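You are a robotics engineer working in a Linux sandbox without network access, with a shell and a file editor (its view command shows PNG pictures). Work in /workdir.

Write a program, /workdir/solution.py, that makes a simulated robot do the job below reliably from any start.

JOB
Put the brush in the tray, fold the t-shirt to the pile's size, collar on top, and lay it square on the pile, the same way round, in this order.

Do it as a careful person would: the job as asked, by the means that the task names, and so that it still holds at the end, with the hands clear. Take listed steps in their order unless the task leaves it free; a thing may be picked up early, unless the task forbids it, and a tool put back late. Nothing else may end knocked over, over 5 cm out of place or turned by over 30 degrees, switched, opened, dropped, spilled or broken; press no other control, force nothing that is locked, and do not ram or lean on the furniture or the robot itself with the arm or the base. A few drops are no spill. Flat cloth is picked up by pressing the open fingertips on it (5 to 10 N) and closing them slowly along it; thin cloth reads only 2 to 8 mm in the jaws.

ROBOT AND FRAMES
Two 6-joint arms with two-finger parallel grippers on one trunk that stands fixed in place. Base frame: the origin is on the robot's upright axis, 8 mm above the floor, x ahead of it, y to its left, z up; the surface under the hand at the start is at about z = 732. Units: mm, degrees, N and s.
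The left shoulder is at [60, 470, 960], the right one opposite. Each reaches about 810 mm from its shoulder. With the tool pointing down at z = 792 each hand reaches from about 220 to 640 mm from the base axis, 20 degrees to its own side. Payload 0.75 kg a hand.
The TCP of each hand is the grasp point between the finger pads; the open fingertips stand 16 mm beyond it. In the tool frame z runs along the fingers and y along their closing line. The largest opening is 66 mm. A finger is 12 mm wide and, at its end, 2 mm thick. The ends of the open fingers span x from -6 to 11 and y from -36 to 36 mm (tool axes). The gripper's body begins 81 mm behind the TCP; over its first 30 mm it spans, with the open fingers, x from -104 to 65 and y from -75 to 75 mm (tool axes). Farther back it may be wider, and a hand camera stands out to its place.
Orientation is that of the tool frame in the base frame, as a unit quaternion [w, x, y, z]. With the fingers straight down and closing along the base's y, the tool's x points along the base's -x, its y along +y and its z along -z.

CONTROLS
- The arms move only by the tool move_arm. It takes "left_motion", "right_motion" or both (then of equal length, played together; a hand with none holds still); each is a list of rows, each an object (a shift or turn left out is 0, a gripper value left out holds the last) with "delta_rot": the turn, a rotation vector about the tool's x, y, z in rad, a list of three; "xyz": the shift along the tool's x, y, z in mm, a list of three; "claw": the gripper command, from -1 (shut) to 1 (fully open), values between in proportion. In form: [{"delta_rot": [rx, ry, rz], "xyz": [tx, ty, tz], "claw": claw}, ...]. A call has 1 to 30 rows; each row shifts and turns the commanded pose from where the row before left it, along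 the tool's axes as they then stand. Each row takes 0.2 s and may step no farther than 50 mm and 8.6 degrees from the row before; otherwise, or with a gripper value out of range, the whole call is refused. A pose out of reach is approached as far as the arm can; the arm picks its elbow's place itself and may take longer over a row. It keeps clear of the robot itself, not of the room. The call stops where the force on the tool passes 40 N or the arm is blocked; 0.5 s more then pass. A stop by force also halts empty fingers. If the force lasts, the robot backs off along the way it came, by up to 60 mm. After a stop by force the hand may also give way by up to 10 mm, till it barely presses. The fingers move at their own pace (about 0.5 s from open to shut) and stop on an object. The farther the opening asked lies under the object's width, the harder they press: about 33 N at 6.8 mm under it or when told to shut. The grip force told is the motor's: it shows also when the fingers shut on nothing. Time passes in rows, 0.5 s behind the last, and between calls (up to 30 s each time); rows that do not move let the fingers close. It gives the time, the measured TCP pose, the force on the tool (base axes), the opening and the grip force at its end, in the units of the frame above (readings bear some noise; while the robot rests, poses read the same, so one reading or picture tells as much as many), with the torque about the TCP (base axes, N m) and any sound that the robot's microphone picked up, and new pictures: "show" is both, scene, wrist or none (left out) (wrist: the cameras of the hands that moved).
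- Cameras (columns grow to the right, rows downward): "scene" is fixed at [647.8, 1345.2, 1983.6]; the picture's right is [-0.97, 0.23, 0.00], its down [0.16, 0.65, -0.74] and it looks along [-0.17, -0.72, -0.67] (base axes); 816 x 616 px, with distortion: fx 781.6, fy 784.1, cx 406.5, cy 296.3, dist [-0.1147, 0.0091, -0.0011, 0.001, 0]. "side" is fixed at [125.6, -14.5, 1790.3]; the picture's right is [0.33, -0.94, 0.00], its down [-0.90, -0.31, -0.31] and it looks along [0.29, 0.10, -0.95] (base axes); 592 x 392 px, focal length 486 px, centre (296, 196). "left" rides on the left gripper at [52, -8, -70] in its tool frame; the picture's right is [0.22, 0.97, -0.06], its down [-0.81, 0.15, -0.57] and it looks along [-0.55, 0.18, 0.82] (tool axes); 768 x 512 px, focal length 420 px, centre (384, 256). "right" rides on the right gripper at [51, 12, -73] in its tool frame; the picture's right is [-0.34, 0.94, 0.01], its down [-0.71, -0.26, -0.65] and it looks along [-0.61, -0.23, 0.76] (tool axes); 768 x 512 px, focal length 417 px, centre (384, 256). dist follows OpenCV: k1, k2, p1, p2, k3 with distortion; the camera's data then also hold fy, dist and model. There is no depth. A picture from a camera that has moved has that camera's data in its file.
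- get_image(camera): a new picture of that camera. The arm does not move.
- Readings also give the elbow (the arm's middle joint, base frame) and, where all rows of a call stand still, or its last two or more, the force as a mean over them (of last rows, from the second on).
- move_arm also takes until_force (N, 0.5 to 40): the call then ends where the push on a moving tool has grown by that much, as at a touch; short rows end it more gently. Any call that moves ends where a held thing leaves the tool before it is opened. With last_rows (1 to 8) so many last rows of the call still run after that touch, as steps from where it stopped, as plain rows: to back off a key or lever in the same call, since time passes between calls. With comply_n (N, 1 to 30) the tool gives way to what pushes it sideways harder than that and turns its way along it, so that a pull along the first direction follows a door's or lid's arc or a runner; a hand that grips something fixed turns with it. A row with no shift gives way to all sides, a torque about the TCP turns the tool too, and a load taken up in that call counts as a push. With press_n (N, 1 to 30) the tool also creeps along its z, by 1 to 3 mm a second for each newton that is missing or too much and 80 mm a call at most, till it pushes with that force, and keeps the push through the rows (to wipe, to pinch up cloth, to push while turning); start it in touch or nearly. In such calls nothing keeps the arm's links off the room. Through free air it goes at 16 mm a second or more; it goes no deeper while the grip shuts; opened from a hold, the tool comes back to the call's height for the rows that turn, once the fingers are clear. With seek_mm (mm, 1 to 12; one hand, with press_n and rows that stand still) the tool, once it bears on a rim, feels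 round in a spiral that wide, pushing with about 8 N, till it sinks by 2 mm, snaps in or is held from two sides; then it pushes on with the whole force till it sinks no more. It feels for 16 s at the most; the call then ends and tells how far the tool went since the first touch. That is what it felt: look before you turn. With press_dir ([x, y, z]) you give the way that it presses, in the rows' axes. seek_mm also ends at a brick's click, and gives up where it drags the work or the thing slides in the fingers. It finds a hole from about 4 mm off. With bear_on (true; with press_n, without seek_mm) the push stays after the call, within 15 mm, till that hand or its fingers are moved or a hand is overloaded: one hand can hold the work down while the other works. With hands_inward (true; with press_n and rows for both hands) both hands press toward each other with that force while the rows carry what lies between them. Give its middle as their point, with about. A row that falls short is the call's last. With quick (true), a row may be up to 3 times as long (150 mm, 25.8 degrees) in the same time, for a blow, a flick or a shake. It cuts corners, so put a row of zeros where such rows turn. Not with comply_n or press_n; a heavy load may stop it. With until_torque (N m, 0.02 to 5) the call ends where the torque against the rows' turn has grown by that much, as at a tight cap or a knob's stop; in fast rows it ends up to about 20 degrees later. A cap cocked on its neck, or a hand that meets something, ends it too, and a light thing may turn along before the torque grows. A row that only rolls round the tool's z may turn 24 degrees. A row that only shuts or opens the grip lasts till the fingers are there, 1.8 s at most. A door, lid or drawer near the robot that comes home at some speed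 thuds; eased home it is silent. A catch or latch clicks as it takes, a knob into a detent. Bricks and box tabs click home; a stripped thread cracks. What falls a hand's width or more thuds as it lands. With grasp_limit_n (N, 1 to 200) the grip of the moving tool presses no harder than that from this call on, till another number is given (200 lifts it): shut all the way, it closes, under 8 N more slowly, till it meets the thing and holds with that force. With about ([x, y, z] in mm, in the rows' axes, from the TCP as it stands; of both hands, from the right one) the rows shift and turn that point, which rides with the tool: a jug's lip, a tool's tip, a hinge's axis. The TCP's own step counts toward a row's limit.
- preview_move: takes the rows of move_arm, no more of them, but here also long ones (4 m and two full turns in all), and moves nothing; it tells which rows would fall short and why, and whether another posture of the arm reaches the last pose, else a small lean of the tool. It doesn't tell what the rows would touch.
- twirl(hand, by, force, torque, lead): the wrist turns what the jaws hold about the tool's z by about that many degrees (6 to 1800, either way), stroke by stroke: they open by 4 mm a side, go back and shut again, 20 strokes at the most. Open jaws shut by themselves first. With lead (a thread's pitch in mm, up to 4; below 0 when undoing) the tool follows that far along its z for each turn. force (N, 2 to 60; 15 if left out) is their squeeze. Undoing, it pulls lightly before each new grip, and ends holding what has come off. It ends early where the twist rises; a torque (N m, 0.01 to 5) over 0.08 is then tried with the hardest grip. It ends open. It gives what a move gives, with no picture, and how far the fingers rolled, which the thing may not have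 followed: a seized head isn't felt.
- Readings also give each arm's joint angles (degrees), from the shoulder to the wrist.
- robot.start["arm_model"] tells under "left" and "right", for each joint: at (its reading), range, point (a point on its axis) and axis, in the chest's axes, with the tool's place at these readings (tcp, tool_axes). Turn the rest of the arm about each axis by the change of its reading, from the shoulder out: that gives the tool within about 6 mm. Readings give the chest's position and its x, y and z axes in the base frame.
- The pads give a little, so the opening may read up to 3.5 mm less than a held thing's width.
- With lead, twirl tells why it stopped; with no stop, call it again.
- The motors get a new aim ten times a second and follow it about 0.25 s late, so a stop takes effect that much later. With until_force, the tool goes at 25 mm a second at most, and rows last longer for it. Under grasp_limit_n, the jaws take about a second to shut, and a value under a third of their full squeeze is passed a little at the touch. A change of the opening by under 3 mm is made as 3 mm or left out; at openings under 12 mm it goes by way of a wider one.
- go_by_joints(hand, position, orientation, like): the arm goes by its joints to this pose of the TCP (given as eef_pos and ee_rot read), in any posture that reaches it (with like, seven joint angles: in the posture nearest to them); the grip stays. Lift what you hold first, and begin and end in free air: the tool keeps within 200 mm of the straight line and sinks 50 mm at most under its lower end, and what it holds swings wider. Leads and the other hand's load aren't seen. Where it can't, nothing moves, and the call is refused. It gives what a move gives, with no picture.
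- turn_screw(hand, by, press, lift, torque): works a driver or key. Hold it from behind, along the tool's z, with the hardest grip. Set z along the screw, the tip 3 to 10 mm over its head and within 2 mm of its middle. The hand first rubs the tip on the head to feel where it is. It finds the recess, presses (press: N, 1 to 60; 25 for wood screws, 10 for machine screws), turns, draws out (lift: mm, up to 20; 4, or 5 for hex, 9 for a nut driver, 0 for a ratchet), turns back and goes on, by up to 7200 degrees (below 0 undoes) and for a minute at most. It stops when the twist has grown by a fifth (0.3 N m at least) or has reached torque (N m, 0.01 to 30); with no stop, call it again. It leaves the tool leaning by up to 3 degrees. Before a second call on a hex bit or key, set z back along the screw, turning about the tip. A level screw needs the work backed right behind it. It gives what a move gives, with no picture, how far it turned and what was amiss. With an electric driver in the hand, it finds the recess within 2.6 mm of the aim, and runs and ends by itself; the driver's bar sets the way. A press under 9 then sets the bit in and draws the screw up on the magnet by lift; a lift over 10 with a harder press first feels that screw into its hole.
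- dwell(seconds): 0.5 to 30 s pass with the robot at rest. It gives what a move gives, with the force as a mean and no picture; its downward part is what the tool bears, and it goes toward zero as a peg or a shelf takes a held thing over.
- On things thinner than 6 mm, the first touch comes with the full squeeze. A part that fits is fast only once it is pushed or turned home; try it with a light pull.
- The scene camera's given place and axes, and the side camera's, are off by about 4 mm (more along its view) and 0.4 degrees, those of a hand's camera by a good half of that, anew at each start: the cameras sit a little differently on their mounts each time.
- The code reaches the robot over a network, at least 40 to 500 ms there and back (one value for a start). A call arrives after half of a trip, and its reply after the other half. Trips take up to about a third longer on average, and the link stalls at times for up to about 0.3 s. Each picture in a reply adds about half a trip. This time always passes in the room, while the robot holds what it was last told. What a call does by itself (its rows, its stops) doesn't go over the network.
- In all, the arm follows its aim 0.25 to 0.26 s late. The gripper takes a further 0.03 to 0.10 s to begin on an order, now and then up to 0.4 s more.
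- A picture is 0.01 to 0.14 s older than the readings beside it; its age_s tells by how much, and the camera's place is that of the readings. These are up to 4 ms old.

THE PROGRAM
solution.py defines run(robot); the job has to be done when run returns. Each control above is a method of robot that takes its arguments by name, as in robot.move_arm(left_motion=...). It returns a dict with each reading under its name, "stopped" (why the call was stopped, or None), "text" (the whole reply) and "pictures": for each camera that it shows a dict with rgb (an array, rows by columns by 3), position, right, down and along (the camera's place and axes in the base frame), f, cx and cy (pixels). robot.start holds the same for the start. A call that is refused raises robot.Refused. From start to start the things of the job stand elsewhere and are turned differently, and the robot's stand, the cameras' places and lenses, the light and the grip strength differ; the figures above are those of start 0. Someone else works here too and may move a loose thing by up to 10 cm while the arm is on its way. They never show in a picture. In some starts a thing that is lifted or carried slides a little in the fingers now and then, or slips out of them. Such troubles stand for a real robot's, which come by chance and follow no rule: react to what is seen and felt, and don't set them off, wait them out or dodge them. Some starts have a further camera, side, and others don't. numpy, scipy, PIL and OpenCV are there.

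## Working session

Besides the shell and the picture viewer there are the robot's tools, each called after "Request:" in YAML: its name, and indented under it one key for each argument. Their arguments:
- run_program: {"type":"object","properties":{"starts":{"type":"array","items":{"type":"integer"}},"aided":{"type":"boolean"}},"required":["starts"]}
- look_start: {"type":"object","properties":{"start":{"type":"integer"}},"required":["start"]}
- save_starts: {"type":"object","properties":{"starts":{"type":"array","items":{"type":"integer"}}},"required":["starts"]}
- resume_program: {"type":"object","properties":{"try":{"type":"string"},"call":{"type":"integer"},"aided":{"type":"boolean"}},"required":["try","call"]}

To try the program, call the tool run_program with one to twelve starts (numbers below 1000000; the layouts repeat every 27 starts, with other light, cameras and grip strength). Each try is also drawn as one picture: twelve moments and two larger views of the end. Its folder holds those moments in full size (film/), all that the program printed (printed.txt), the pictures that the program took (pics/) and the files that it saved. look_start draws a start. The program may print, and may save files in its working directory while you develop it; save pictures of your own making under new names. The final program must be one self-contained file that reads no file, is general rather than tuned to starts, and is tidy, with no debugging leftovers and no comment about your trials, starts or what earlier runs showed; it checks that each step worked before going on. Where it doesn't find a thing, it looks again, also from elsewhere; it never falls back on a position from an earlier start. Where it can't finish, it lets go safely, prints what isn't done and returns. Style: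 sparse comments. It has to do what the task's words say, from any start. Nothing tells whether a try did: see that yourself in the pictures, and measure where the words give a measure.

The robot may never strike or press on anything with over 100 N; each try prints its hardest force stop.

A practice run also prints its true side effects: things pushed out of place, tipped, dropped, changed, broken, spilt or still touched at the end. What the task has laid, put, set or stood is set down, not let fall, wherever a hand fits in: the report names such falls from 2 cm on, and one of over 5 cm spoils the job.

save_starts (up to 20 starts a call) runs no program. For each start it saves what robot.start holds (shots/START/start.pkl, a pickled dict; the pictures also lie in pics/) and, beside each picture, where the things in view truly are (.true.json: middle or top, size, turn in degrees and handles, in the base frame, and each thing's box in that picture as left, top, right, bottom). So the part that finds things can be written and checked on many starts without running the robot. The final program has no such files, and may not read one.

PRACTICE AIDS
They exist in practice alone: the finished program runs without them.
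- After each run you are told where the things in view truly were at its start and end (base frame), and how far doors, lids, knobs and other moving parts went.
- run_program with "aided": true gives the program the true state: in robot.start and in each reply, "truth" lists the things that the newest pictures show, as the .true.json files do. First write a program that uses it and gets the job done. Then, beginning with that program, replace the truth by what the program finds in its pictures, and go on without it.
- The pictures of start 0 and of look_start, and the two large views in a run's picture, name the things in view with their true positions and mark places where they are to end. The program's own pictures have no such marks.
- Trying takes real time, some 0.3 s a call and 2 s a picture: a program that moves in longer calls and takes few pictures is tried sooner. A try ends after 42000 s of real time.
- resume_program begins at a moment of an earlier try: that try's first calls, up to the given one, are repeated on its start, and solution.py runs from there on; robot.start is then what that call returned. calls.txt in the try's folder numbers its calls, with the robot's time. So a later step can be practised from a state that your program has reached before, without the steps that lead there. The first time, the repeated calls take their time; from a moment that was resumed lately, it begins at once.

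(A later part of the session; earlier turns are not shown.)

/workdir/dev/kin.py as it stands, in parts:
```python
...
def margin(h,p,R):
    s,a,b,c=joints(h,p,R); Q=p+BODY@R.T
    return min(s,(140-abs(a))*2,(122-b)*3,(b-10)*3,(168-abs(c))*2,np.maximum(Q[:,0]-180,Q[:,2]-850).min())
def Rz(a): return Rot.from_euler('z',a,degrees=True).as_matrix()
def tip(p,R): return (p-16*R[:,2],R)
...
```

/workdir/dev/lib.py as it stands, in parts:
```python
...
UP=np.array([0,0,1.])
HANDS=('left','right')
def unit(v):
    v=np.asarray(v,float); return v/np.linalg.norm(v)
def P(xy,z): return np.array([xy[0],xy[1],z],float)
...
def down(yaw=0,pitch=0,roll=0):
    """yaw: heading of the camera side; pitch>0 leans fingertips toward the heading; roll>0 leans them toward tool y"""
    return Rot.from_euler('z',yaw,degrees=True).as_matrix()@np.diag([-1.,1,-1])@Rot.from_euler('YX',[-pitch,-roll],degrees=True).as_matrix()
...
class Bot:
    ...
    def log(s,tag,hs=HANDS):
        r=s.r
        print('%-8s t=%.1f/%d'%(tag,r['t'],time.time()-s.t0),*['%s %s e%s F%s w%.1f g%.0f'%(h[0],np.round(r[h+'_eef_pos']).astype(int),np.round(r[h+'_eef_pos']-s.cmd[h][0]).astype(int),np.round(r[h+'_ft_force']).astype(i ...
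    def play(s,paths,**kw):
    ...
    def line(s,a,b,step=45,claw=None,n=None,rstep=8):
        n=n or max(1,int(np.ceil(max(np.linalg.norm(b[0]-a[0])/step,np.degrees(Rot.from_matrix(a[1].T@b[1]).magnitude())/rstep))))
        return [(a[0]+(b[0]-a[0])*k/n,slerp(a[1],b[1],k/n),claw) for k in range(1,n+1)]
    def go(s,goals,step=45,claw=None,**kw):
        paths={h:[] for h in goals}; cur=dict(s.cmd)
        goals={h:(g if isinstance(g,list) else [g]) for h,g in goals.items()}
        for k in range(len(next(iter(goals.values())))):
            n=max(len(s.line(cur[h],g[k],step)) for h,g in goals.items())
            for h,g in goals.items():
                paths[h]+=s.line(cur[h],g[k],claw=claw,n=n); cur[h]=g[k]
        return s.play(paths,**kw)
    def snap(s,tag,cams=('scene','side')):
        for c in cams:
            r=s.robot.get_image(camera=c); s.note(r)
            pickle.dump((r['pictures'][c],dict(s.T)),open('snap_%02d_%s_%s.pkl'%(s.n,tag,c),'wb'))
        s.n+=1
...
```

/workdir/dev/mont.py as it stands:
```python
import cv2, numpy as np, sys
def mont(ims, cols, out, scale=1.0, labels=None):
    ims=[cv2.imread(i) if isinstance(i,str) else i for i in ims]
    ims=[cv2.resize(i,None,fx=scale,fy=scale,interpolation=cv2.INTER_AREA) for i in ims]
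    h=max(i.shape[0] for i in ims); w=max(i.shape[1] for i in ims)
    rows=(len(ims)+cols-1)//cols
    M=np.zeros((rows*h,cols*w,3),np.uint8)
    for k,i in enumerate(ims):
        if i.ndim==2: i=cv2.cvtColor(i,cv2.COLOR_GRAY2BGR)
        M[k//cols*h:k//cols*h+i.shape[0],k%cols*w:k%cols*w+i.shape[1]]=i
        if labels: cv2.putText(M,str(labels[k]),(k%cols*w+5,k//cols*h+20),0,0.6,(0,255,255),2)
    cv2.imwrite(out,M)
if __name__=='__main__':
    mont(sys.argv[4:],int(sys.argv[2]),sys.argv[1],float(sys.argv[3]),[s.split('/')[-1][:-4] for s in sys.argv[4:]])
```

View /tmp/a.png

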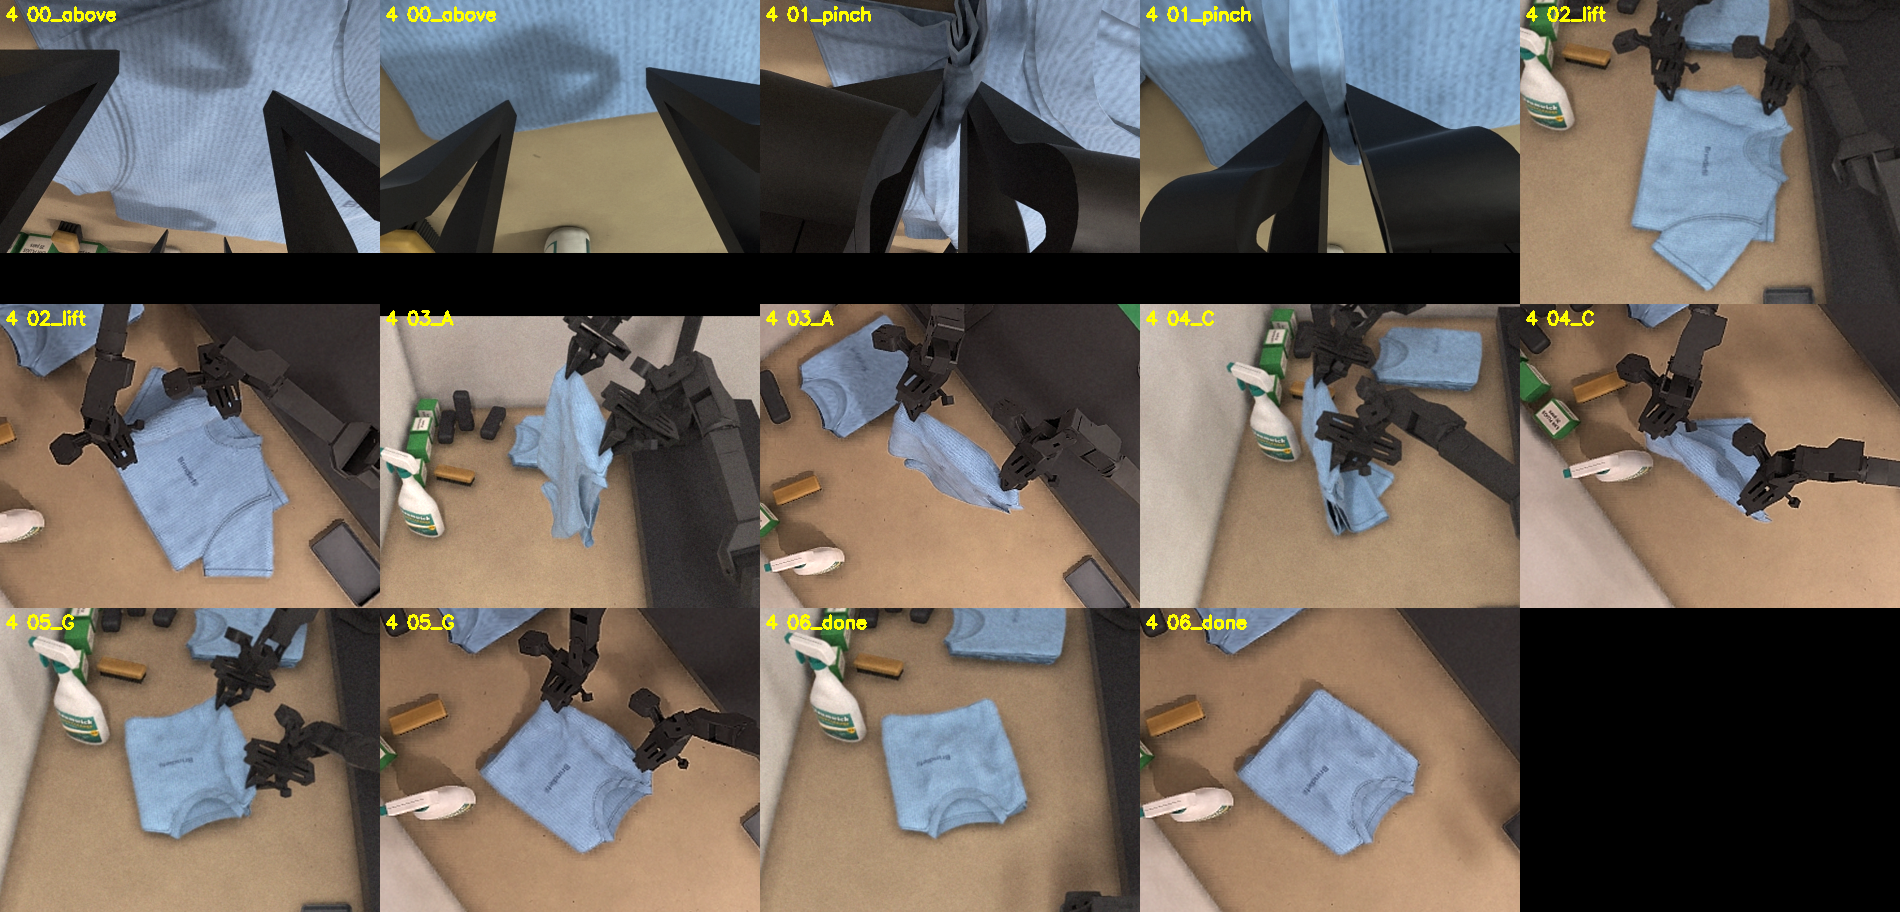

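```bash
cd /workdir; cat > dev/e4.py <<'E'
def run(robot):
    b=Bot(robot); b.cmd={'left':(P((300,450),1000),down()),'right':(P((300,-450),1000),down())}
    zt=747; h='right'
    bot=np.array([538,-170.]); c=unit([-.27,.96]); yaw=np.degrees(np.arctan2(c[1],c[0]))-90
    g=bot+45*c; R=down(yaw,5)
    at=lambda z:tip(P(g,zt+z),R)
    b.go({h:[at(160),at(70)],'left':[(P((280,150),1000),down(-60,35))]*2}); b.log('above',[h]); b.snap('above',['right'])
    b.go({h:at(-8)},step=20); b.log('press',[h])
    b.play({h:[at(-8+1.2*(k%2==0))+(w,) for k,w in enumerate([54,42,30,18,6,0])]}); b.log('pinch',[h])
    b.snap('pinch',['right','scene'])
    b.go({h:[tip(P(g+10*c,zt+60),R),tip(P(g+60*c,zt+170),down(yaw,10,20)),tip(P(g+100*c-[40,0],zt+320),down(yaw,10,20))]},step=40); b.log('lift',[h])
    b.snap('lift',['scene','side','left'])
    pc=np.array([379,-457.]); pd=np.array([np.cos(np.radians(-6)),np.sin(np.radians(-6))]); zp=790
    L=lambda s,z,r=0:tip(P(pc+s*pd,zp+z),down(-96,0,r))
    b.go({h:L(170,260)},step=40); b.log('over',[h]); b.snap('over',['scene','side','left'])
    b.go({h:[L(130,215),L(20,130),L(-70,70),L(-95,30)]},step=35); b.log('lay',[h]); b.snap('lay',['scene','side','left'])
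    b.play({h:[L(-97,32)+(40,),L(-100,36)+(66,),L(-100,50)+(66,)]+b.line(L(-100,50),L(-60,200))}); b.log('out',[h])
    b.go({h:(P((300,-750),1050),down(-60))}); b.snap('done',['scene','side','left'])
    print(b.T['shirt'],b.T['pile'])
E
cat dev/lib.py dev/kin.py dev/e4.py > solution.py; tail -4 runs/006_start4/calls.txt
```

```text
21 26.1 s move_arm
22 29.2 s move_arm
23 29.3 s get_image
24 29.4 s get_image
```

Request:
resume_program:
  try: "006_start4"
  call: 22
  aided: true

```text
start 4: the program ran to its end; ended at 50 s after 23 calls; force stops 1, the hardest at 66 N; side effects: none; picture: runs/007_start4/film.png
truly, at the start (base frame, mm): brush middle [686.0, -326.0, 764.0], turned -107.0 degrees; tray top [243.0, 352.0, 751.0], turned -90.0 degrees; blue work t-shirt middle [377.0, 22.0, 752.0], its own corners (two of the hem, then the upper outer ends) [[233.0, -192.0, 749.0], [233.0, 237.0, 750.0], [343.0, 342.0, 750.0], [343.0, -297.0, 750.0]], the middle of its top edge [229.0, 22.0, 756.0], 59% lying open; tray middle [243.0, 352.0, 759.0], turned -90.0 degrees
truly, at the end (base frame, mm): brush middle [686.0, -326.0, 764.0], turned -107.0 degrees; tray top [243.0, 352.0, 751.0], turned -90.0 degrees; blue work t-shirt middle [415.0, -454.0, 813.0], its own corners (two of the hem, then the upper outer ends) [[558.0, -408.0, 769.0], [524.0, -536.0, 792.0], [504.0, -445.0, 794.0], [536.0, -360.0, 751.0]], the middle of its top edge [483.0, -461.0, 806.0], 21% lying open; folded blue work t-shirt middle [379.0, -457.0, 779.0], turned -96.0 degrees; folded blue work t-shirt middle [390.0, -474.0, 758.0], turned -99.0 degrees; tray middle [243.0, 352.0, 759.0], turned -90.0 degrees; glasses case middle [592.0, -563.0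, 766.0], turned -104.0 degrees; glasses case middle [678.0, -558.0, 817.0], turned 177.0 degrees
above    t=32.0/1 r [ 523 -126  835] e[-2  1  2] F[0 0 1] w66.0 g0 
press    t=33.5/9 r [ 526 -124  771] e[ 1  4 16] F[-6 -6 14] w65.8 g0 
pinch    t=35.4/34 r [ 524 -117  770] e[ 0 10 15] F[-6 -3 13] w7.2 g12 
lift     t=38.3/67 r [ 456  -39 1077] e[-2 -3 -5] F[-7 -6 -2] w7.0 g10 
over     t=42.4/101 r [ 543 -473 1060] e[-5  1 -6] F[-13   1  -6] w6.5 g10 
lay      t=45.8/134 r [ 285 -445  840] e[1 2 4] F[ 2 -1  3] w6.5 g9 
out      t=48.3/158 r [ 312 -449  999] e[-7  2 -7] F[-1  2 -4] w66.0 g0 
STOP stopped in row 5 (right hand): the force on the tool passed its limit at 66 N (the readings are from after the stop); the commanded pose is now the measured one
{'name': 'blue work t-shirt', 'centre': [415.0, -454.0, 813.0], 'corners': [[545.0, -336.0, 780.0], [282.0, -396.0, 804.0], [348.0, -553.0, 817.0], [527.0, -534.0, 804.0]], 'top_z': 856.0, 'own_corners': [[558.0, -408.0, 769.0], [524.0, -536.0, 792.0], [504.0, -445.0, 794.0], [536.0, -360.0, 751.0]], 'lies_open': 0.21, 'neck': [483.0, -461.0, 806.0]} {'name': 'folded blue work t-shirt', 'centre': [379.0, -457.0, 779.0], 'size': [234.0, 303.0, 21.0], 'yaw': -96.0, 'tilt': 0, 'foot_top_z': [768.0, 790.0]}
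```

```bash
cd /workdir; python3 dev/view.py 5 380 350 '007*/snap*.pkl'
```

```text
(no output)
```

View /tmp/a.png

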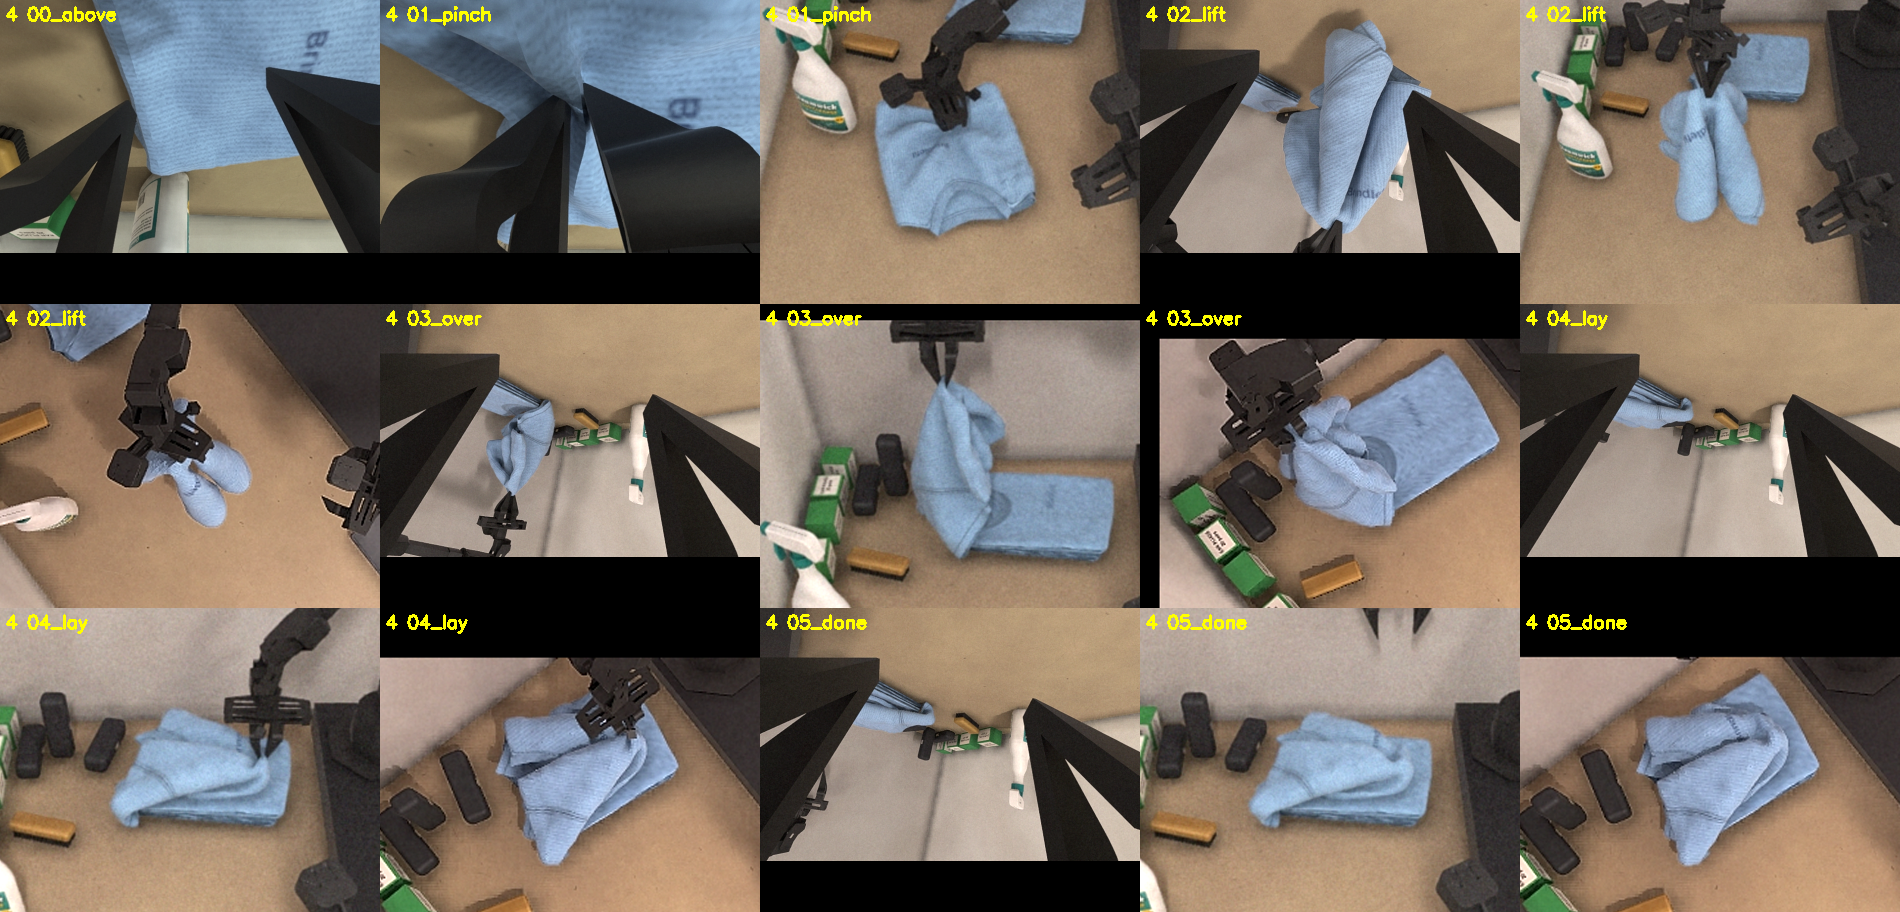

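```bash
cd /workdir; cat > dev/e5.py <<'E'
def run(robot):
    b=Bot(robot); b.cmd={'left':(P((300,450),1000),down()),'right':(P((300,-450),1000),down())}
    zt=747; h='right'
    bot=np.array([538,-170.]); c=unit([-.27,.96]); yaw=np.degrees(np.arctan2(c[1],c[0]))-90+TURN
    g=bot+150*c; R=down(yaw,10 if TURN==0 else 20)
    at=lambda z:tip(P(g,zt+z),R)
    print(margin(h,*at(-8)),margin(h,*at(120)))
    b.go({h:[at(120),at(70)],'left':[(P((300,200),900),down(-60,35))]*2}); b.log('above',[h])
    b.go({h:at(-8)},step=20); b.log('press',[h])
    b.play({h:[at(-8+1.2*(k%2==0))+(w,) for k,w in enumerate([54,42,30,18,6,0])]}); b.log('pinch',[h])
    b.snap('pinch',['right','scene'])
    b.go({h:at(80)},step=30); b.log('lift',[h]); b.snap('lift',['scene','left'])
    b.go({h:tip(P(g-[20,20],zt+200),R)},step=30); b.log('lift',[h]); b.snap('lift',['scene','side','left'])
    pc=np.array([379,-457.]); pd=np.array([np.cos(np.radians(-6)),np.sin(np.radians(-6))]); zp=790
    L=lambda s,z,r=0:tip(P(pc+s*pd,zp+z),Rz(-96+TURN-yaw)@R)
    b.go({h:L(0,180)},step=40); b.log('over',[h]); b.snap('over',['scene','side'])
    b.go({h:L(0,15)},step=45); b.log('lay',[h]); b.snap('lay',['scene','side'])
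    b.play({h:[L(0,13)+(30,),L(0,11)+(50,),L(0,13)+(66,),L(0,15)+(66,)]+b.line(L(0,15),L(0,200))}); b.log('out',[h])
    b.go({h:(P((300,-200),1050),down(-60))}); b.snap('done',['scene','side'])
    print(b.T['shirt'])
E
(cat dev/lib.py dev/kin.py; echo TURN=0; cat dev/e5.py) > solution.py
```

```text
(no output)
```

Request:
resume_program:
  try: "006_start4"
  call: 22
  aided: true

```text
start 4: the program ran to its end; ended at 50 s after 22 calls; force stops 0; side effects: none; picture: runs/008_start4/film.png
truly, at the start (base frame, mm): brush middle [686.0, -326.0, 764.0], turned -107.0 degrees; tray top [243.0, 352.0, 751.0], turned -90.0 degrees; blue work t-shirt middle [377.0, 22.0, 752.0], its own corners (two of the hem, then the upper outer ends) [[233.0, -192.0, 749.0], [233.0, 237.0, 750.0], [343.0, 342.0, 750.0], [343.0, -297.0, 750.0]], the middle of its top edge [229.0, 22.0, 756.0], 59% lying open; tray middle [243.0, 352.0, 759.0], turned -90.0 degrees
truly, at the end (base frame, mm): brush middle [686.0, -326.0, 764.0], turned -107.0 degrees; tray top [243.0, 352.0, 751.0], turned -90.0 degrees; blue work t-shirt middle [391.0, -450.0, 817.0], its own corners (two of the hem, then the upper outer ends) [[418.0, -439.0, 791.0], [413.0, -452.0, 800.0], [391.0, -415.0, 820.0], [413.0, -493.0, 826.0]], the middle of its top edge [424.0, -458.0, 791.0], 16% lying open; tray middle [243.0, 352.0, 759.0], turned -90.0 degrees; folded blue work t-shirt middle [380.0, -457.0, 779.0], turned -96.0 degrees; folded blue work t-shirt middle [390.0, -474.0, 758.0], turned -99.0 degrees
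5.892545088690497 2.6975761107029257
above    t=32.6/2 r [494 -27 833] e[-1  0  0] F[2 2 1] w66.0 g0 
press    t=34.0/10 r [497 -24 771] e[ 2  2 16] F[-5 -5 13] w66.0 g0 
pinch    t=35.9/44 r [500 -22 772] e[ 5  4 17] F[ 0  0 11] w10.3 g31 
lift     t=37.4/74 r [490 -31 819] e[ -5  -5 -24] F[ 3  3 -5] w10.1 g31 
lift     t=39.5/107 r [473 -48 942] e[ -1  -2 -21] F[ 9  9 -2] w10.1 g32 
over     t=43.4/172 r [ 378 -452  982] e[-1  2 -4] F[8 1 0] w9.4 g29 
lay      t=45.1/202 r [ 380 -452  826] e[1 2 5] F[ 0 -1 11] w9.4 g29 
out      t=47.8/249 r [ 373 -453  996] e[-6  1 -9] F[ 1  1 -4] w65.5 g0 
{'name': 'blue work t-shirt', 'centre': [391.0, -450.0, 817.0], 'corners': [[293.0, -356.0, 805.0], [288.0, -532.0, 816.0], [456.0, -546.0, 806.0], [457.0, -349.0, 831.0]], 'top_z': 861.0, 'own_corners': [[418.0, -439.0, 791.0], [413.0, -452.0, 800.0], [391.0, -415.0, 820.0], [413.0, -493.0, 826.0]], 'lies_open': 0.16, 'neck': [424.0, -458.0, 791.0]}
```

```bash
cd /workdir; python3 dev/view.py 5 380 300 '008*/snap*.pkl'
```

```text
(no output)
```

View /tmp/a.png

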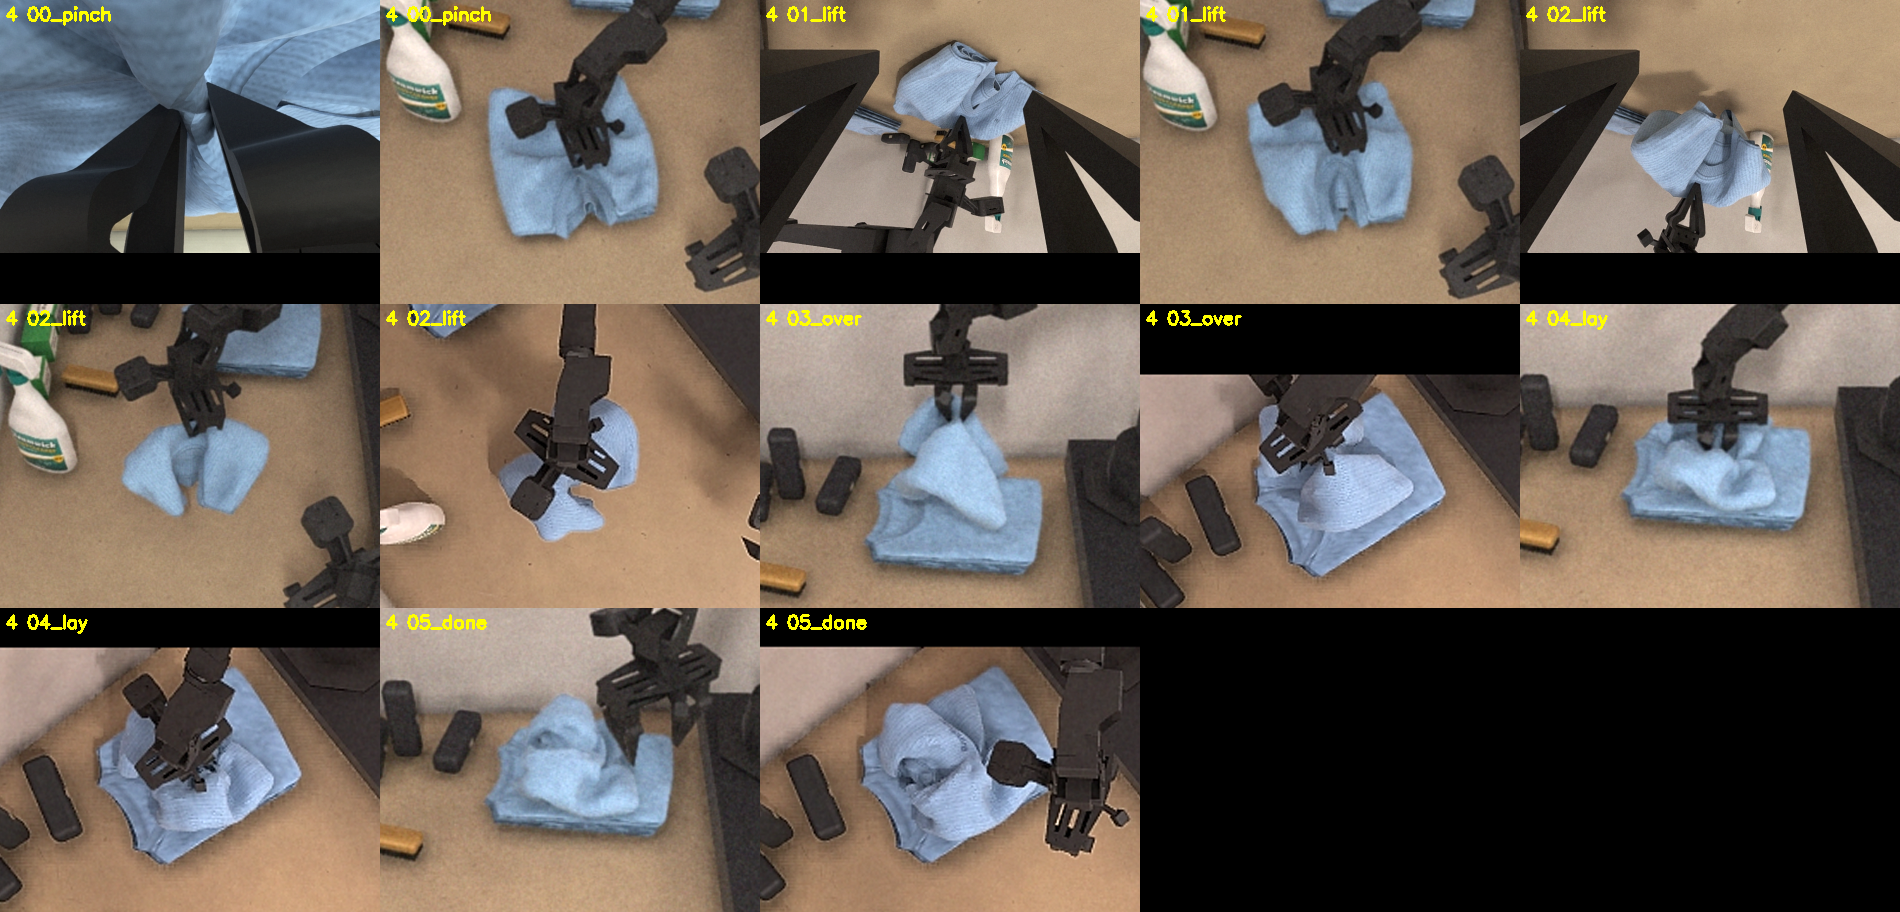

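```bash
cd /workdir; cat > dev/e6.py <<'E'
def run(robot):
    b=Bot(robot); b.cmd={'left':(P((300,450),1000),down()),'right':(P((300,-450),1000),down())}
    zt=747; h='right'
    c=unit([-.27,.96]); v=unit([.96,.27]); yaw=np.degrees(np.arctan2(c[1],c[0]))
    g=np.array([500,-40.])+5*c+OFF*v; R=down(yaw,0)
    at=lambda z,d=0:tip(P(g+d*v,zt+z),R)
    b.go({h:[at(140),at(70)],'left':[(P((300,250),900),down(-60,35))]*2}); b.log('above',[h])
    b.go({h:at(-6)},step=20); b.log('press',[h])
    b.play({h:[at(-6+1.2*(k%2==0))+(w,) for k,w in enumerate([54,42,30,18,6,0])]}); b.log('pinch',[h])
    b.snap('pinch',['right','scene'])
    b.go({h:at(110,10)},step=30); b.log('lift',[h]); b.snap('lift',['scene','left'])
    b.go({h:tip(P(g-[10,30],zt+250),R)},step=30); b.log('lift',[h]); b.snap('lift',['scene','side','left'])
    pc=np.array([379,-457.]); pd=np.array([np.cos(np.radians(84)),np.sin(np.radians(84))]); zp=790
    L=lambda s,z,r=0:tip(P(pc+s*pd,zp+z),down(-6,0,r))
    b.go({h:L(-105,200)},step=40); b.log('over',[h]); b.snap('over',['scene','side','left'])
    b.go({h:[L(-85,150),L(-10,100),L(-OFF-25,25)]},step=35); b.log('lay',[h]); b.snap('lay',['scene','side'])
    s=-OFF-25
    b.play({h:[L(s+6,23)+(30,),L(s+14,21)+(50,),L(s+22,20)+(66,),L(s+25,22)+(66,)]+b.line(L(s+25,22),L(s+25,200))}); b.log('out',[h])
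    b.go({h:(P((300,-100),1050),down(0))}); b.snap('done',['scene','side'])
    print(b.T['shirt'])
E
(cat dev/lib.py dev/kin.py; echo OFF=-55; cat dev/e6.py) > solution.py
```

```text
(no output)
```

Request:
resume_program:
  try: "006_start4"
  call: 22
  aided: true

```text
start 4: the program ran to its end; ended at 52 s after 23 calls; force stops 0; side effects: none; picture: runs/009_start4/film.png
truly, at the start (base frame, mm): brush middle [686.0, -326.0, 764.0], turned -107.0 degrees; tray top [243.0, 352.0, 751.0], turned -90.0 degrees; blue work t-shirt middle [377.0, 22.0, 752.0], its own corners (two of the hem, then the upper outer ends) [[233.0, -192.0, 749.0], [233.0, 237.0, 750.0], [343.0, 342.0, 750.0], [343.0, -297.0, 750.0]], the middle of its top edge [229.0, 22.0, 756.0], 59% lying open; tray middle [243.0, 352.0, 759.0], turned -90.0 degrees
truly, at the end (base frame, mm): brush middle [686.0, -326.0, 764.0], turned -107.0 degrees; tray top [243.0, 352.0, 751.0], turned -90.0 degrees; blue work t-shirt middle [382.0, -476.0, 816.0], its own corners (two of the hem, then the upper outer ends) [[464.0, -509.0, 823.0], [371.0, -420.0, 791.0], [480.0, -404.0, 792.0], [369.0, -511.0, 816.0]], the middle of its top edge [474.0, -519.0, 832.0], 16% lying open; tray middle [243.0, 352.0, 759.0], turned -90.0 degrees
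above    t=33.0/1 r [446 -48 837] e[0 2 4] F[0 1 1] w66.0 g0 
press    t=34.4/9 r [447 -47 772] e[ 2  3 15] F[-2 -1 15] w66.0 g0 
pinch    t=36.9/63 r [449 -44 771] e[ 3  6 14] F[-6 -7 12] w8.4 g33 
lift     t=38.6/95 r [448 -48 852] e[ -8   0 -21] F[ 1  1 -5] w8.4 g33 
lift     t=40.5/120 r [432 -76 994] e[ -4   4 -19] F[ 0  2 -5] w8.4 g33 
over     t=44.4/177 r [ 363 -558 1001] e[-5  4 -5] F[-7  0 -3] w7.4 g31 
lay      t=47.0/216 r [ 383 -426  834] e[1 1 3] F[ 1 -2  5] w7.4 g30 
out      t=49.5/253 r [ 379 -401  997] e[-6  1 -9] F[ 1  0 -4] w65.5 g0 
{'name': 'blue work t-shirt', 'centre': [382.0, -476.0, 816.0], 'corners': [[492.0, -407.0, 791.0], [250.0, -415.0, 797.0], [301.0, -569.0, 801.0], [448.0, -568.0, 820.0]], 'top_z': 869.0, 'own_corners': [[464.0, -509.0, 823.0], [371.0, -420.0, 791.0], [480.0, -404.0, 792.0], [369.0, -511.0, 816.0]], 'lies_open': 0.16, 'neck': [474.0, -519.0, 832.0]}
```

```bash
cd /workdir; python3 dev/view.py 5 380 300 '009*/snap*.pkl'
```

```text
(no output)
```

View /tmp/a.png

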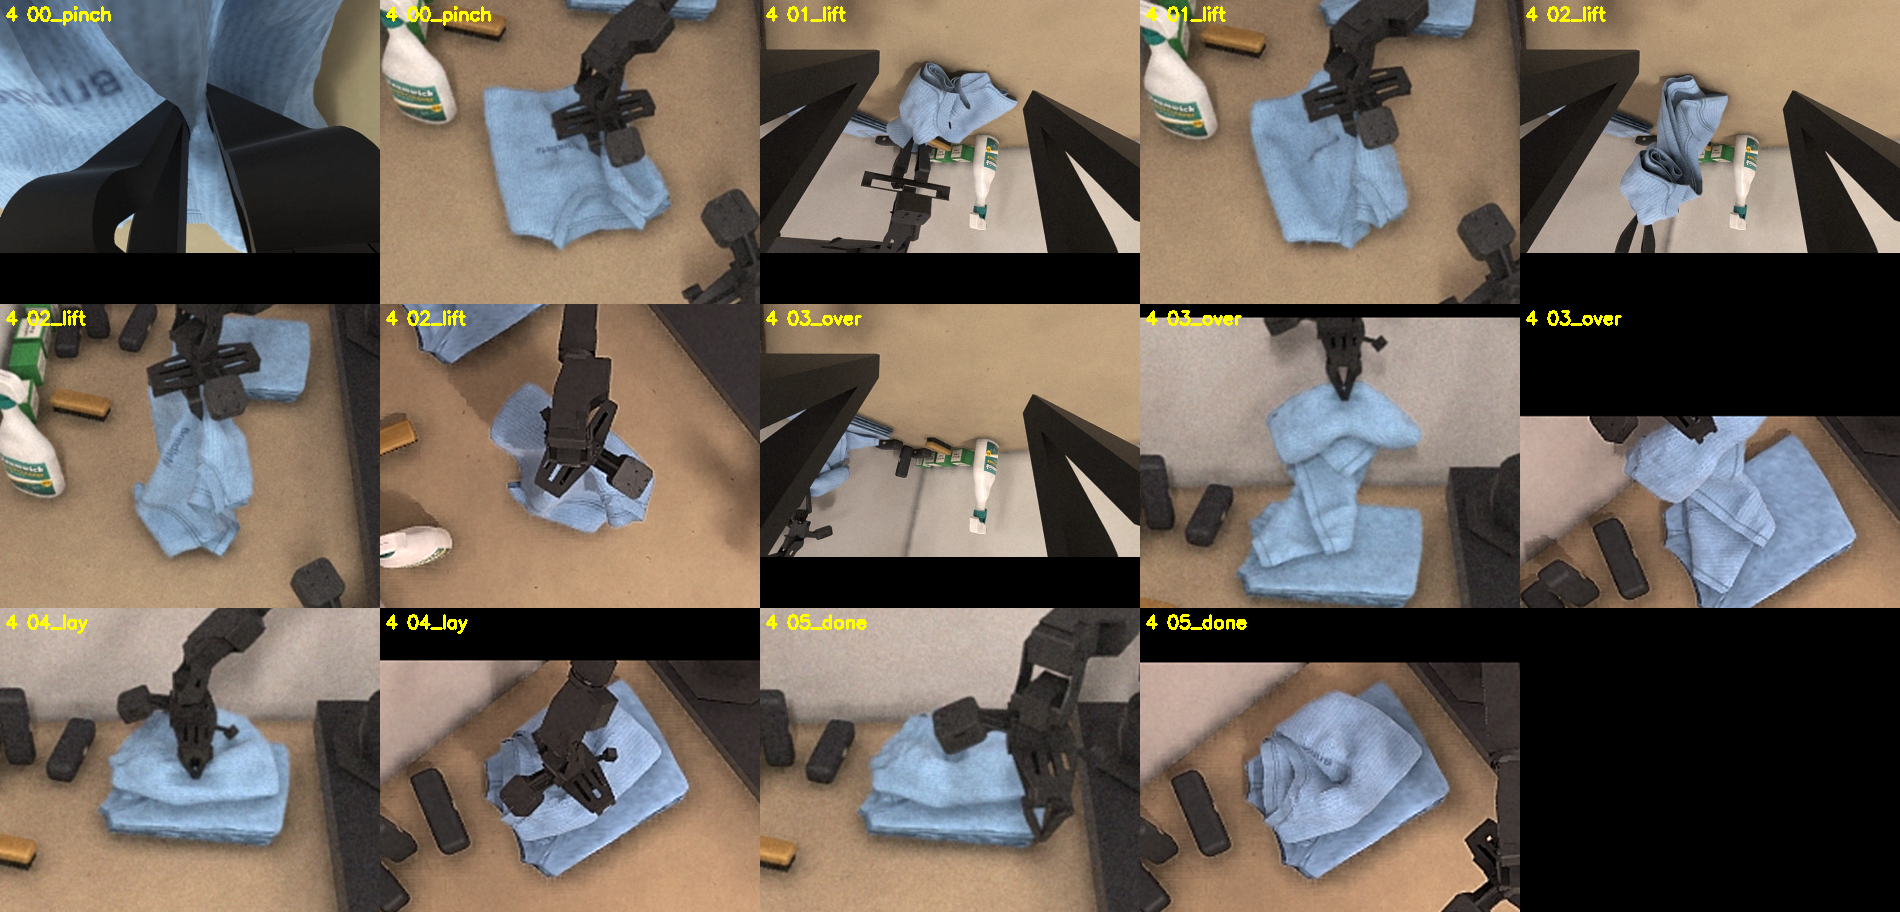

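```bash
cd /workdir; cat > dev/e7.py <<'E'
def piles(b,tag):
    o={}
    for c in ('scene','side','right'):
        r=b.robot.get_image(camera=c)
        for t in r['truth']:
            if t['name'].startswith('folded'): o[t['centre'][2]]=(t['centre'],t['yaw'],t['tilt'])
        if len(o)>1: break
    print('   ',tag,[o[k] for k in sorted(o)])
def run(robot):
    b=Bot(robot); h='right'; pl=b.T['pile']; pc=np.array(pl['centre'][:2]); zp=pl['foot_top_z'][1]; zt=b.T['brush']['foot_top_z'][0]
    at=lambda z,d=(0,0),yaw=0:tip(P(pc+d,zp+z),down(yaw))
    piles(b,'0')
    b.go({h:[at(120),at(25)],'left':[(P((300,450),1000),down())]*2}); b.log('above',[h])
    for z in (5,0,-5,-10): b.go({h:at(z)},step=10); b.log('press',[h])
    b.go({h:at(-10,(0,-40))},step=8); b.log('drag',[h]); piles(b,'y-40')
    b.go({h:at(-10,(0,-40),15)},step=8); b.log('rot',[h]); piles(b,'r15')
    b.go({h:at(-10,(0,-40),0)},step=8); b.log('rot',[h]); piles(b,'r0')
    b.go({h:at(-10,(-40,-40))},step=8); b.log('drag',[h]); piles(b,'x-40')
    b.go({h:[at(60,(-40,-40)),at(60,(160,-40)),at(-38,(160,-40))]}); b.log('side',[h])
    b.go({h:at(-38,(80,-40))},step=8); b.log('push',[h]); piles(b,'pushed'); b.snap('p',['scene','right'])
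E
cat dev/lib.py dev/kin.py dev/e7.py > solution.py
```

```text
(no output)
```

Request:
run_program:
  starts: [0]
  aided: true

```text
start 0: the program ran to its end; ended at 21 s after 19 calls; force stops 0; side effects: tee pile was pushed out of place; tee pile is still touched; picture: runs/010_start0/film.png
truly, at the start (base frame, mm): brush middle [715.0, -241.0, 752.0], turned -118.0 degrees; tray top [277.0, 380.0, 736.0], turned -86.0 degrees; blue work t-shirt middle [431.0, 59.0, 737.0], its own corners (two of the hem, then the upper outer ends) [[301.0, -164.0, 734.0], [274.0, 263.0, 735.0], [377.0, 375.0, 735.0], [417.0, -262.0, 735.0]], the middle of its top edge [283.0, 49.0, 741.0], 59% lying open; tray middle [277.0, 380.0, 743.0], turned -86.0 degrees; folded blue work t-shirt middle [423.0, -415.0, 764.0], turned -88.0 degrees; folded blue work t-shirt middle [435.0, -427.0, 743.0], turned -91.0 degrees
truly, at the end (base frame, mm): brush middle [715.0, -241.0, 752.0], turned -118.0 degrees; tray top [277.0, 380.0, 736.0], turned -86.0 degrees; blue work t-shirt middle [431.0, 59.0, 737.0], its own corners (two of the hem, then the upper outer ends) [[301.0, -164.0, 734.0], [274.0, 263.0, 735.0], [377.0, 375.0, 735.0], [417.0, -262.0, 735.0]], the middle of its top edge [283.0, 49.0, 741.0], 59% lying open; folded blue work t-shirt middle [349.0, -462.0, 743.0], turned -92.0 degrees; folded blue work t-shirt middle [336.0, -450.0, 764.0], turned -89.0 degrees; glasses case middle [687.0, -477.0, 751.0], turned -80.0 degrees; glasses case middle [772.0, -491.0, 751.0], turned -84.0 degrees; tray middle [277.0, 380.0, 743.0], turned -86.0 degrees; glasses case middle [829.0, -487.0, 751.0], turned -84.0 degrees; ear plug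 carton middle [859.0, -351.0, 760.0], turned -139.0 degrees; ear plug carton middle [898.0, -453.0, 762.0], turned -86.0 degrees; ear plug carton middle [898.0, -538.0, 764.0], turned -179.0 degrees; ear plug carton middle [851.0, -225.0, 762.0], turned -67.0 degrees
    0 [([435.0, -427.0, 743.0], -91.0, 0), ([423.0, -415.0, 764.0], -88.0, 0)]
above    t=3.2/2 r [ 425 -409  819] e[2 6 3] F[1 1 3] w65.9 g0 
press    t=4.4/3 r [ 425 -409  799] e[2 6 3] F[2 2 3] w65.9 g0 
press    t=5.3/3 r [ 426 -409  794] e[3 6 3] F[1 0 4] w65.9 g0 
press    t=6.2/4 r [ 426 -409  790] e[3 6 4] F[1 0 4] w65.9 g0 
press    t=7.2/6 r [ 426 -409  786] e[3 6 6] F[-2  1  9] w65.9 g0 
drag     t=8.9/9 r [ 430 -438  786] e[ 7 18  5] F[6 7 9] w65.2 g0 
    y-40 [([439.0, -454.0, 743.0], -91.0, 0), ([427.0, -443.0, 761.0], -88.0, 0)]
rot      t=10.4/13 r [ 426 -444  786] e[ 3 12  5] F[ 1  4 11] w65.5 g0 
    r15 [([443.0, -458.0, 743.0], -90.0, 0), ([430.0, -448.0, 761.0], -87.0, 0)]
rot      t=11.9/17 r [ 428 -446  787] e[5 9 6] F[-1  0  8] w65.9 g0 
    r0 [([443.0, -458.0, 743.0], -90.0, 0), ([430.0, -448.0, 762.0], -87.0, 0)]
drag     t=14.0/21 r [ 395 -448  786] e[12  6  5] F[10  0  8] w65.9 g0 
    x-40 [([411.0, -461.0, 743.0], -90.0, 0), ([398.0, -450.0, 762.0], -88.0, 0)]
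side     t=17.1/26 r [ 584 -448  753] e[1 6 0] F[-3  0  2] w65.9 g0 
push     t=19.8/29 r [ 506 -452  748] e[ 3  3 -5] F[11  0 -3] w65.9 g0 
    pushed [([349.0, -462.0, 743.0], -92.0, 0), ([336.0, -450.0, 764.0], -89.0, 0)]
```

```bash
cd /workdir
cat > dev/e8.py <<'E'
def run(robot):
    b=Bot(robot); b.cmd={'left':(P((300,450),1000),down()),'right':(P((300,-450),1000),down())}
    zt=747; u=unit([.29,-.957]); a=np.array([-u[1],u[0]]); yaw=np.degrees(np.arctan2(u[1],u[0]))
    E={'left':np.array([341,67.])+25*u,'right':np.array([423,-188.])-35*u}
    def at(s,z,roll,w=8):
        o={}
        for h in HANDS:
            R=Rot.from_rotvec(-P(u,0)*np.radians(-roll)).as_matrix()@(down(yaw,20) if h=='left' else down(yaw+180,20))
            n=np.cos(np.radians(roll))*P(a,0)+np.sin(np.radians(roll))*UP
            o[h]=tip(P(E[h]+s*a,zt+z)+w/2*n,R)
        return o
    def go(ws,**kw):
        W=[at(*w) for w in ws]; print([[round(margin(h,*w[h])) for h in HANDS] for w in W],W[0]['left'][1][:,2].round(2)); b.go({h:[w[h] for w in W] for h in HANDS},**kw)
    go([(-15,120,40,56),(-15,20,40,56)],claw=56); b.log('above'); b.snap('above',HANDS)
    go([(-15,-7,40,56),(25,-7,40,56)],step=14); b.log('in'); b.snap('in',HANDS)
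    b.play({h:[at(25,-7,40,max(w,8))[h]+(w,) for w in [44,32,20,8,0]] for h in HANDS}); b.log('shut'); b.snap('shut',HANDS)
    go([(30,60,40),(60,250,45),(-30,420,40)],step=45); b.log('up'); b.snap('up')
    go([(85,370,40),(215,238,55),(200,183,50),(115,130,40),(55,75,38),(22,20,40)],step=40); b.log('laid'); b.snap('laid')
    b.play({h:[at(22,20,40,18)[h]+(22,),at(18,22,40,30)[h]+(34,),at(5,32,40,34)[h]+(34,),at(-15,55,40,34)[h]+(34,),at(-25,95,40,34)[h]+(34,)] for h in HANDS})
    b.go({'left':(P((300,400),1000),down()),'right':(P((300,-400),1000),down(60))},claw=66); b.snap('done')
    print(b.T['shirt'])
E
cat dev/lib.py dev/kin.py dev/e8.py > solution.py
```

```text
(no output)
```

Request:
resume_program:
  try: "006_start4"
  call: 22
  aided: true

```text
start 4: the program crashed; ended at 36 s after 7 calls; force stops 0; side effects: none; picture: runs/011_start4/film.png
truly, at the start (base frame, mm): brush middle [686.0, -326.0, 764.0], turned -107.0 degrees; tray top [243.0, 352.0, 751.0], turned -90.0 degrees; blue work t-shirt middle [377.0, 22.0, 752.0], its own corners (two of the hem, then the upper outer ends) [[233.0, -192.0, 749.0], [233.0, 237.0, 750.0], [343.0, 342.0, 750.0], [343.0, -297.0, 750.0]], the middle of its top edge [229.0, 22.0, 756.0], 59% lying open; tray middle [243.0, 352.0, 759.0], turned -90.0 degrees
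truly, at the end (base frame, mm): brush middle [686.0, -326.0, 764.0], turned -107.0 degrees; tray top [243.0, 352.0, 751.0], turned -90.0 degrees; blue work t-shirt middle [495.0, -45.0, 759.0], its own corners (two of the hem, then the upper outer ends) [[402.0, 91.0, 749.0], [467.0, 53.0, 749.0], [463.0, -48.0, 748.0], [526.0, 20.0, 756.0]], the middle of its top edge [458.0, 101.0, 755.0], 30% lying open; folded blue work t-shirt middle [379.0, -457.0, 779.0], turned -96.0 degrees; folded blue work t-shirt middle [390.0, -474.0, 758.0], turned -99.0 degrees; spray bottle middle [745.0, -142.0, 882.0], turned 158.0 degrees; tray middle [243.0, 352.0, 759.0], turned -90.0 degrees; ear plug carton middle [804.0, -324.0, 775.0], turned -85.0 degrees
[[63, -12], [48, -43]] [ 0.68 -0.15 -0.72]
STOP None
above    t=33.6/2 l [344  51 874] e[0 0 0] F[0 0 3] w55.9 g0 r [ 410 -160  873] e[0 0 0] F[ 0  1 10] w55.9 g0 ['right hand out of reach, approached as far as the arm can: row 16 (row 16: joint 6 at its end (1 is at the shoulder); short by 8.0 mm and 0.0 degrees)']
[[48, -51], [70, -28]] [ 0.68 -0.15 -0.72]
STOP None
in       t=35.6/5 l [346  48 854] e[0 0 0] F[0 0 3] w55.9 g0 r [ 409 -160  863] e[0 0 0] F[-2 -1 12] w55.9 g0 ['right hand out of reach, approached as far as the arm can: row 2 (row 2: joint 6 at its end (1 is at the shoulder); short by 15.0 mm and 1.0 degrees)']
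Traceback (most recent call last):
  File "solution.py", line 140, in run
    b.play({h:[at(25,-7,40,max(w,8))[h]+(w,) for w in [44,32,20,8,0]] for h in HANDS}); b.log('shut'); b.snap('shut',HANDS)
    ~~~~~~^^^^^^^^^^^^^^^^^^^^^^^^^^^^^^^^^^^^^^^^^^^^^^^^^^^^^^^^^^^^^^^^^^^^^^^^^^^^
  File "solution.py", line 52, in play
    s.r=s.robot.move_arm(**mot,**kw); s.note(s.r); pickle.dump((dict(s.cmd),{k:v for k,v in s.r.items() if k!='pictures'}),open('log.pkl','ab'))
        ~~~~~~~~~~~~~~~~^^^^^^^^^^^^
Refused: row 1 steps farther than a row can; nothing moved
```

```bash
cd /workdir; python3 dev/view.py 4 420 300 '011*/snap*.pkl'
```

```text
(no output)
```

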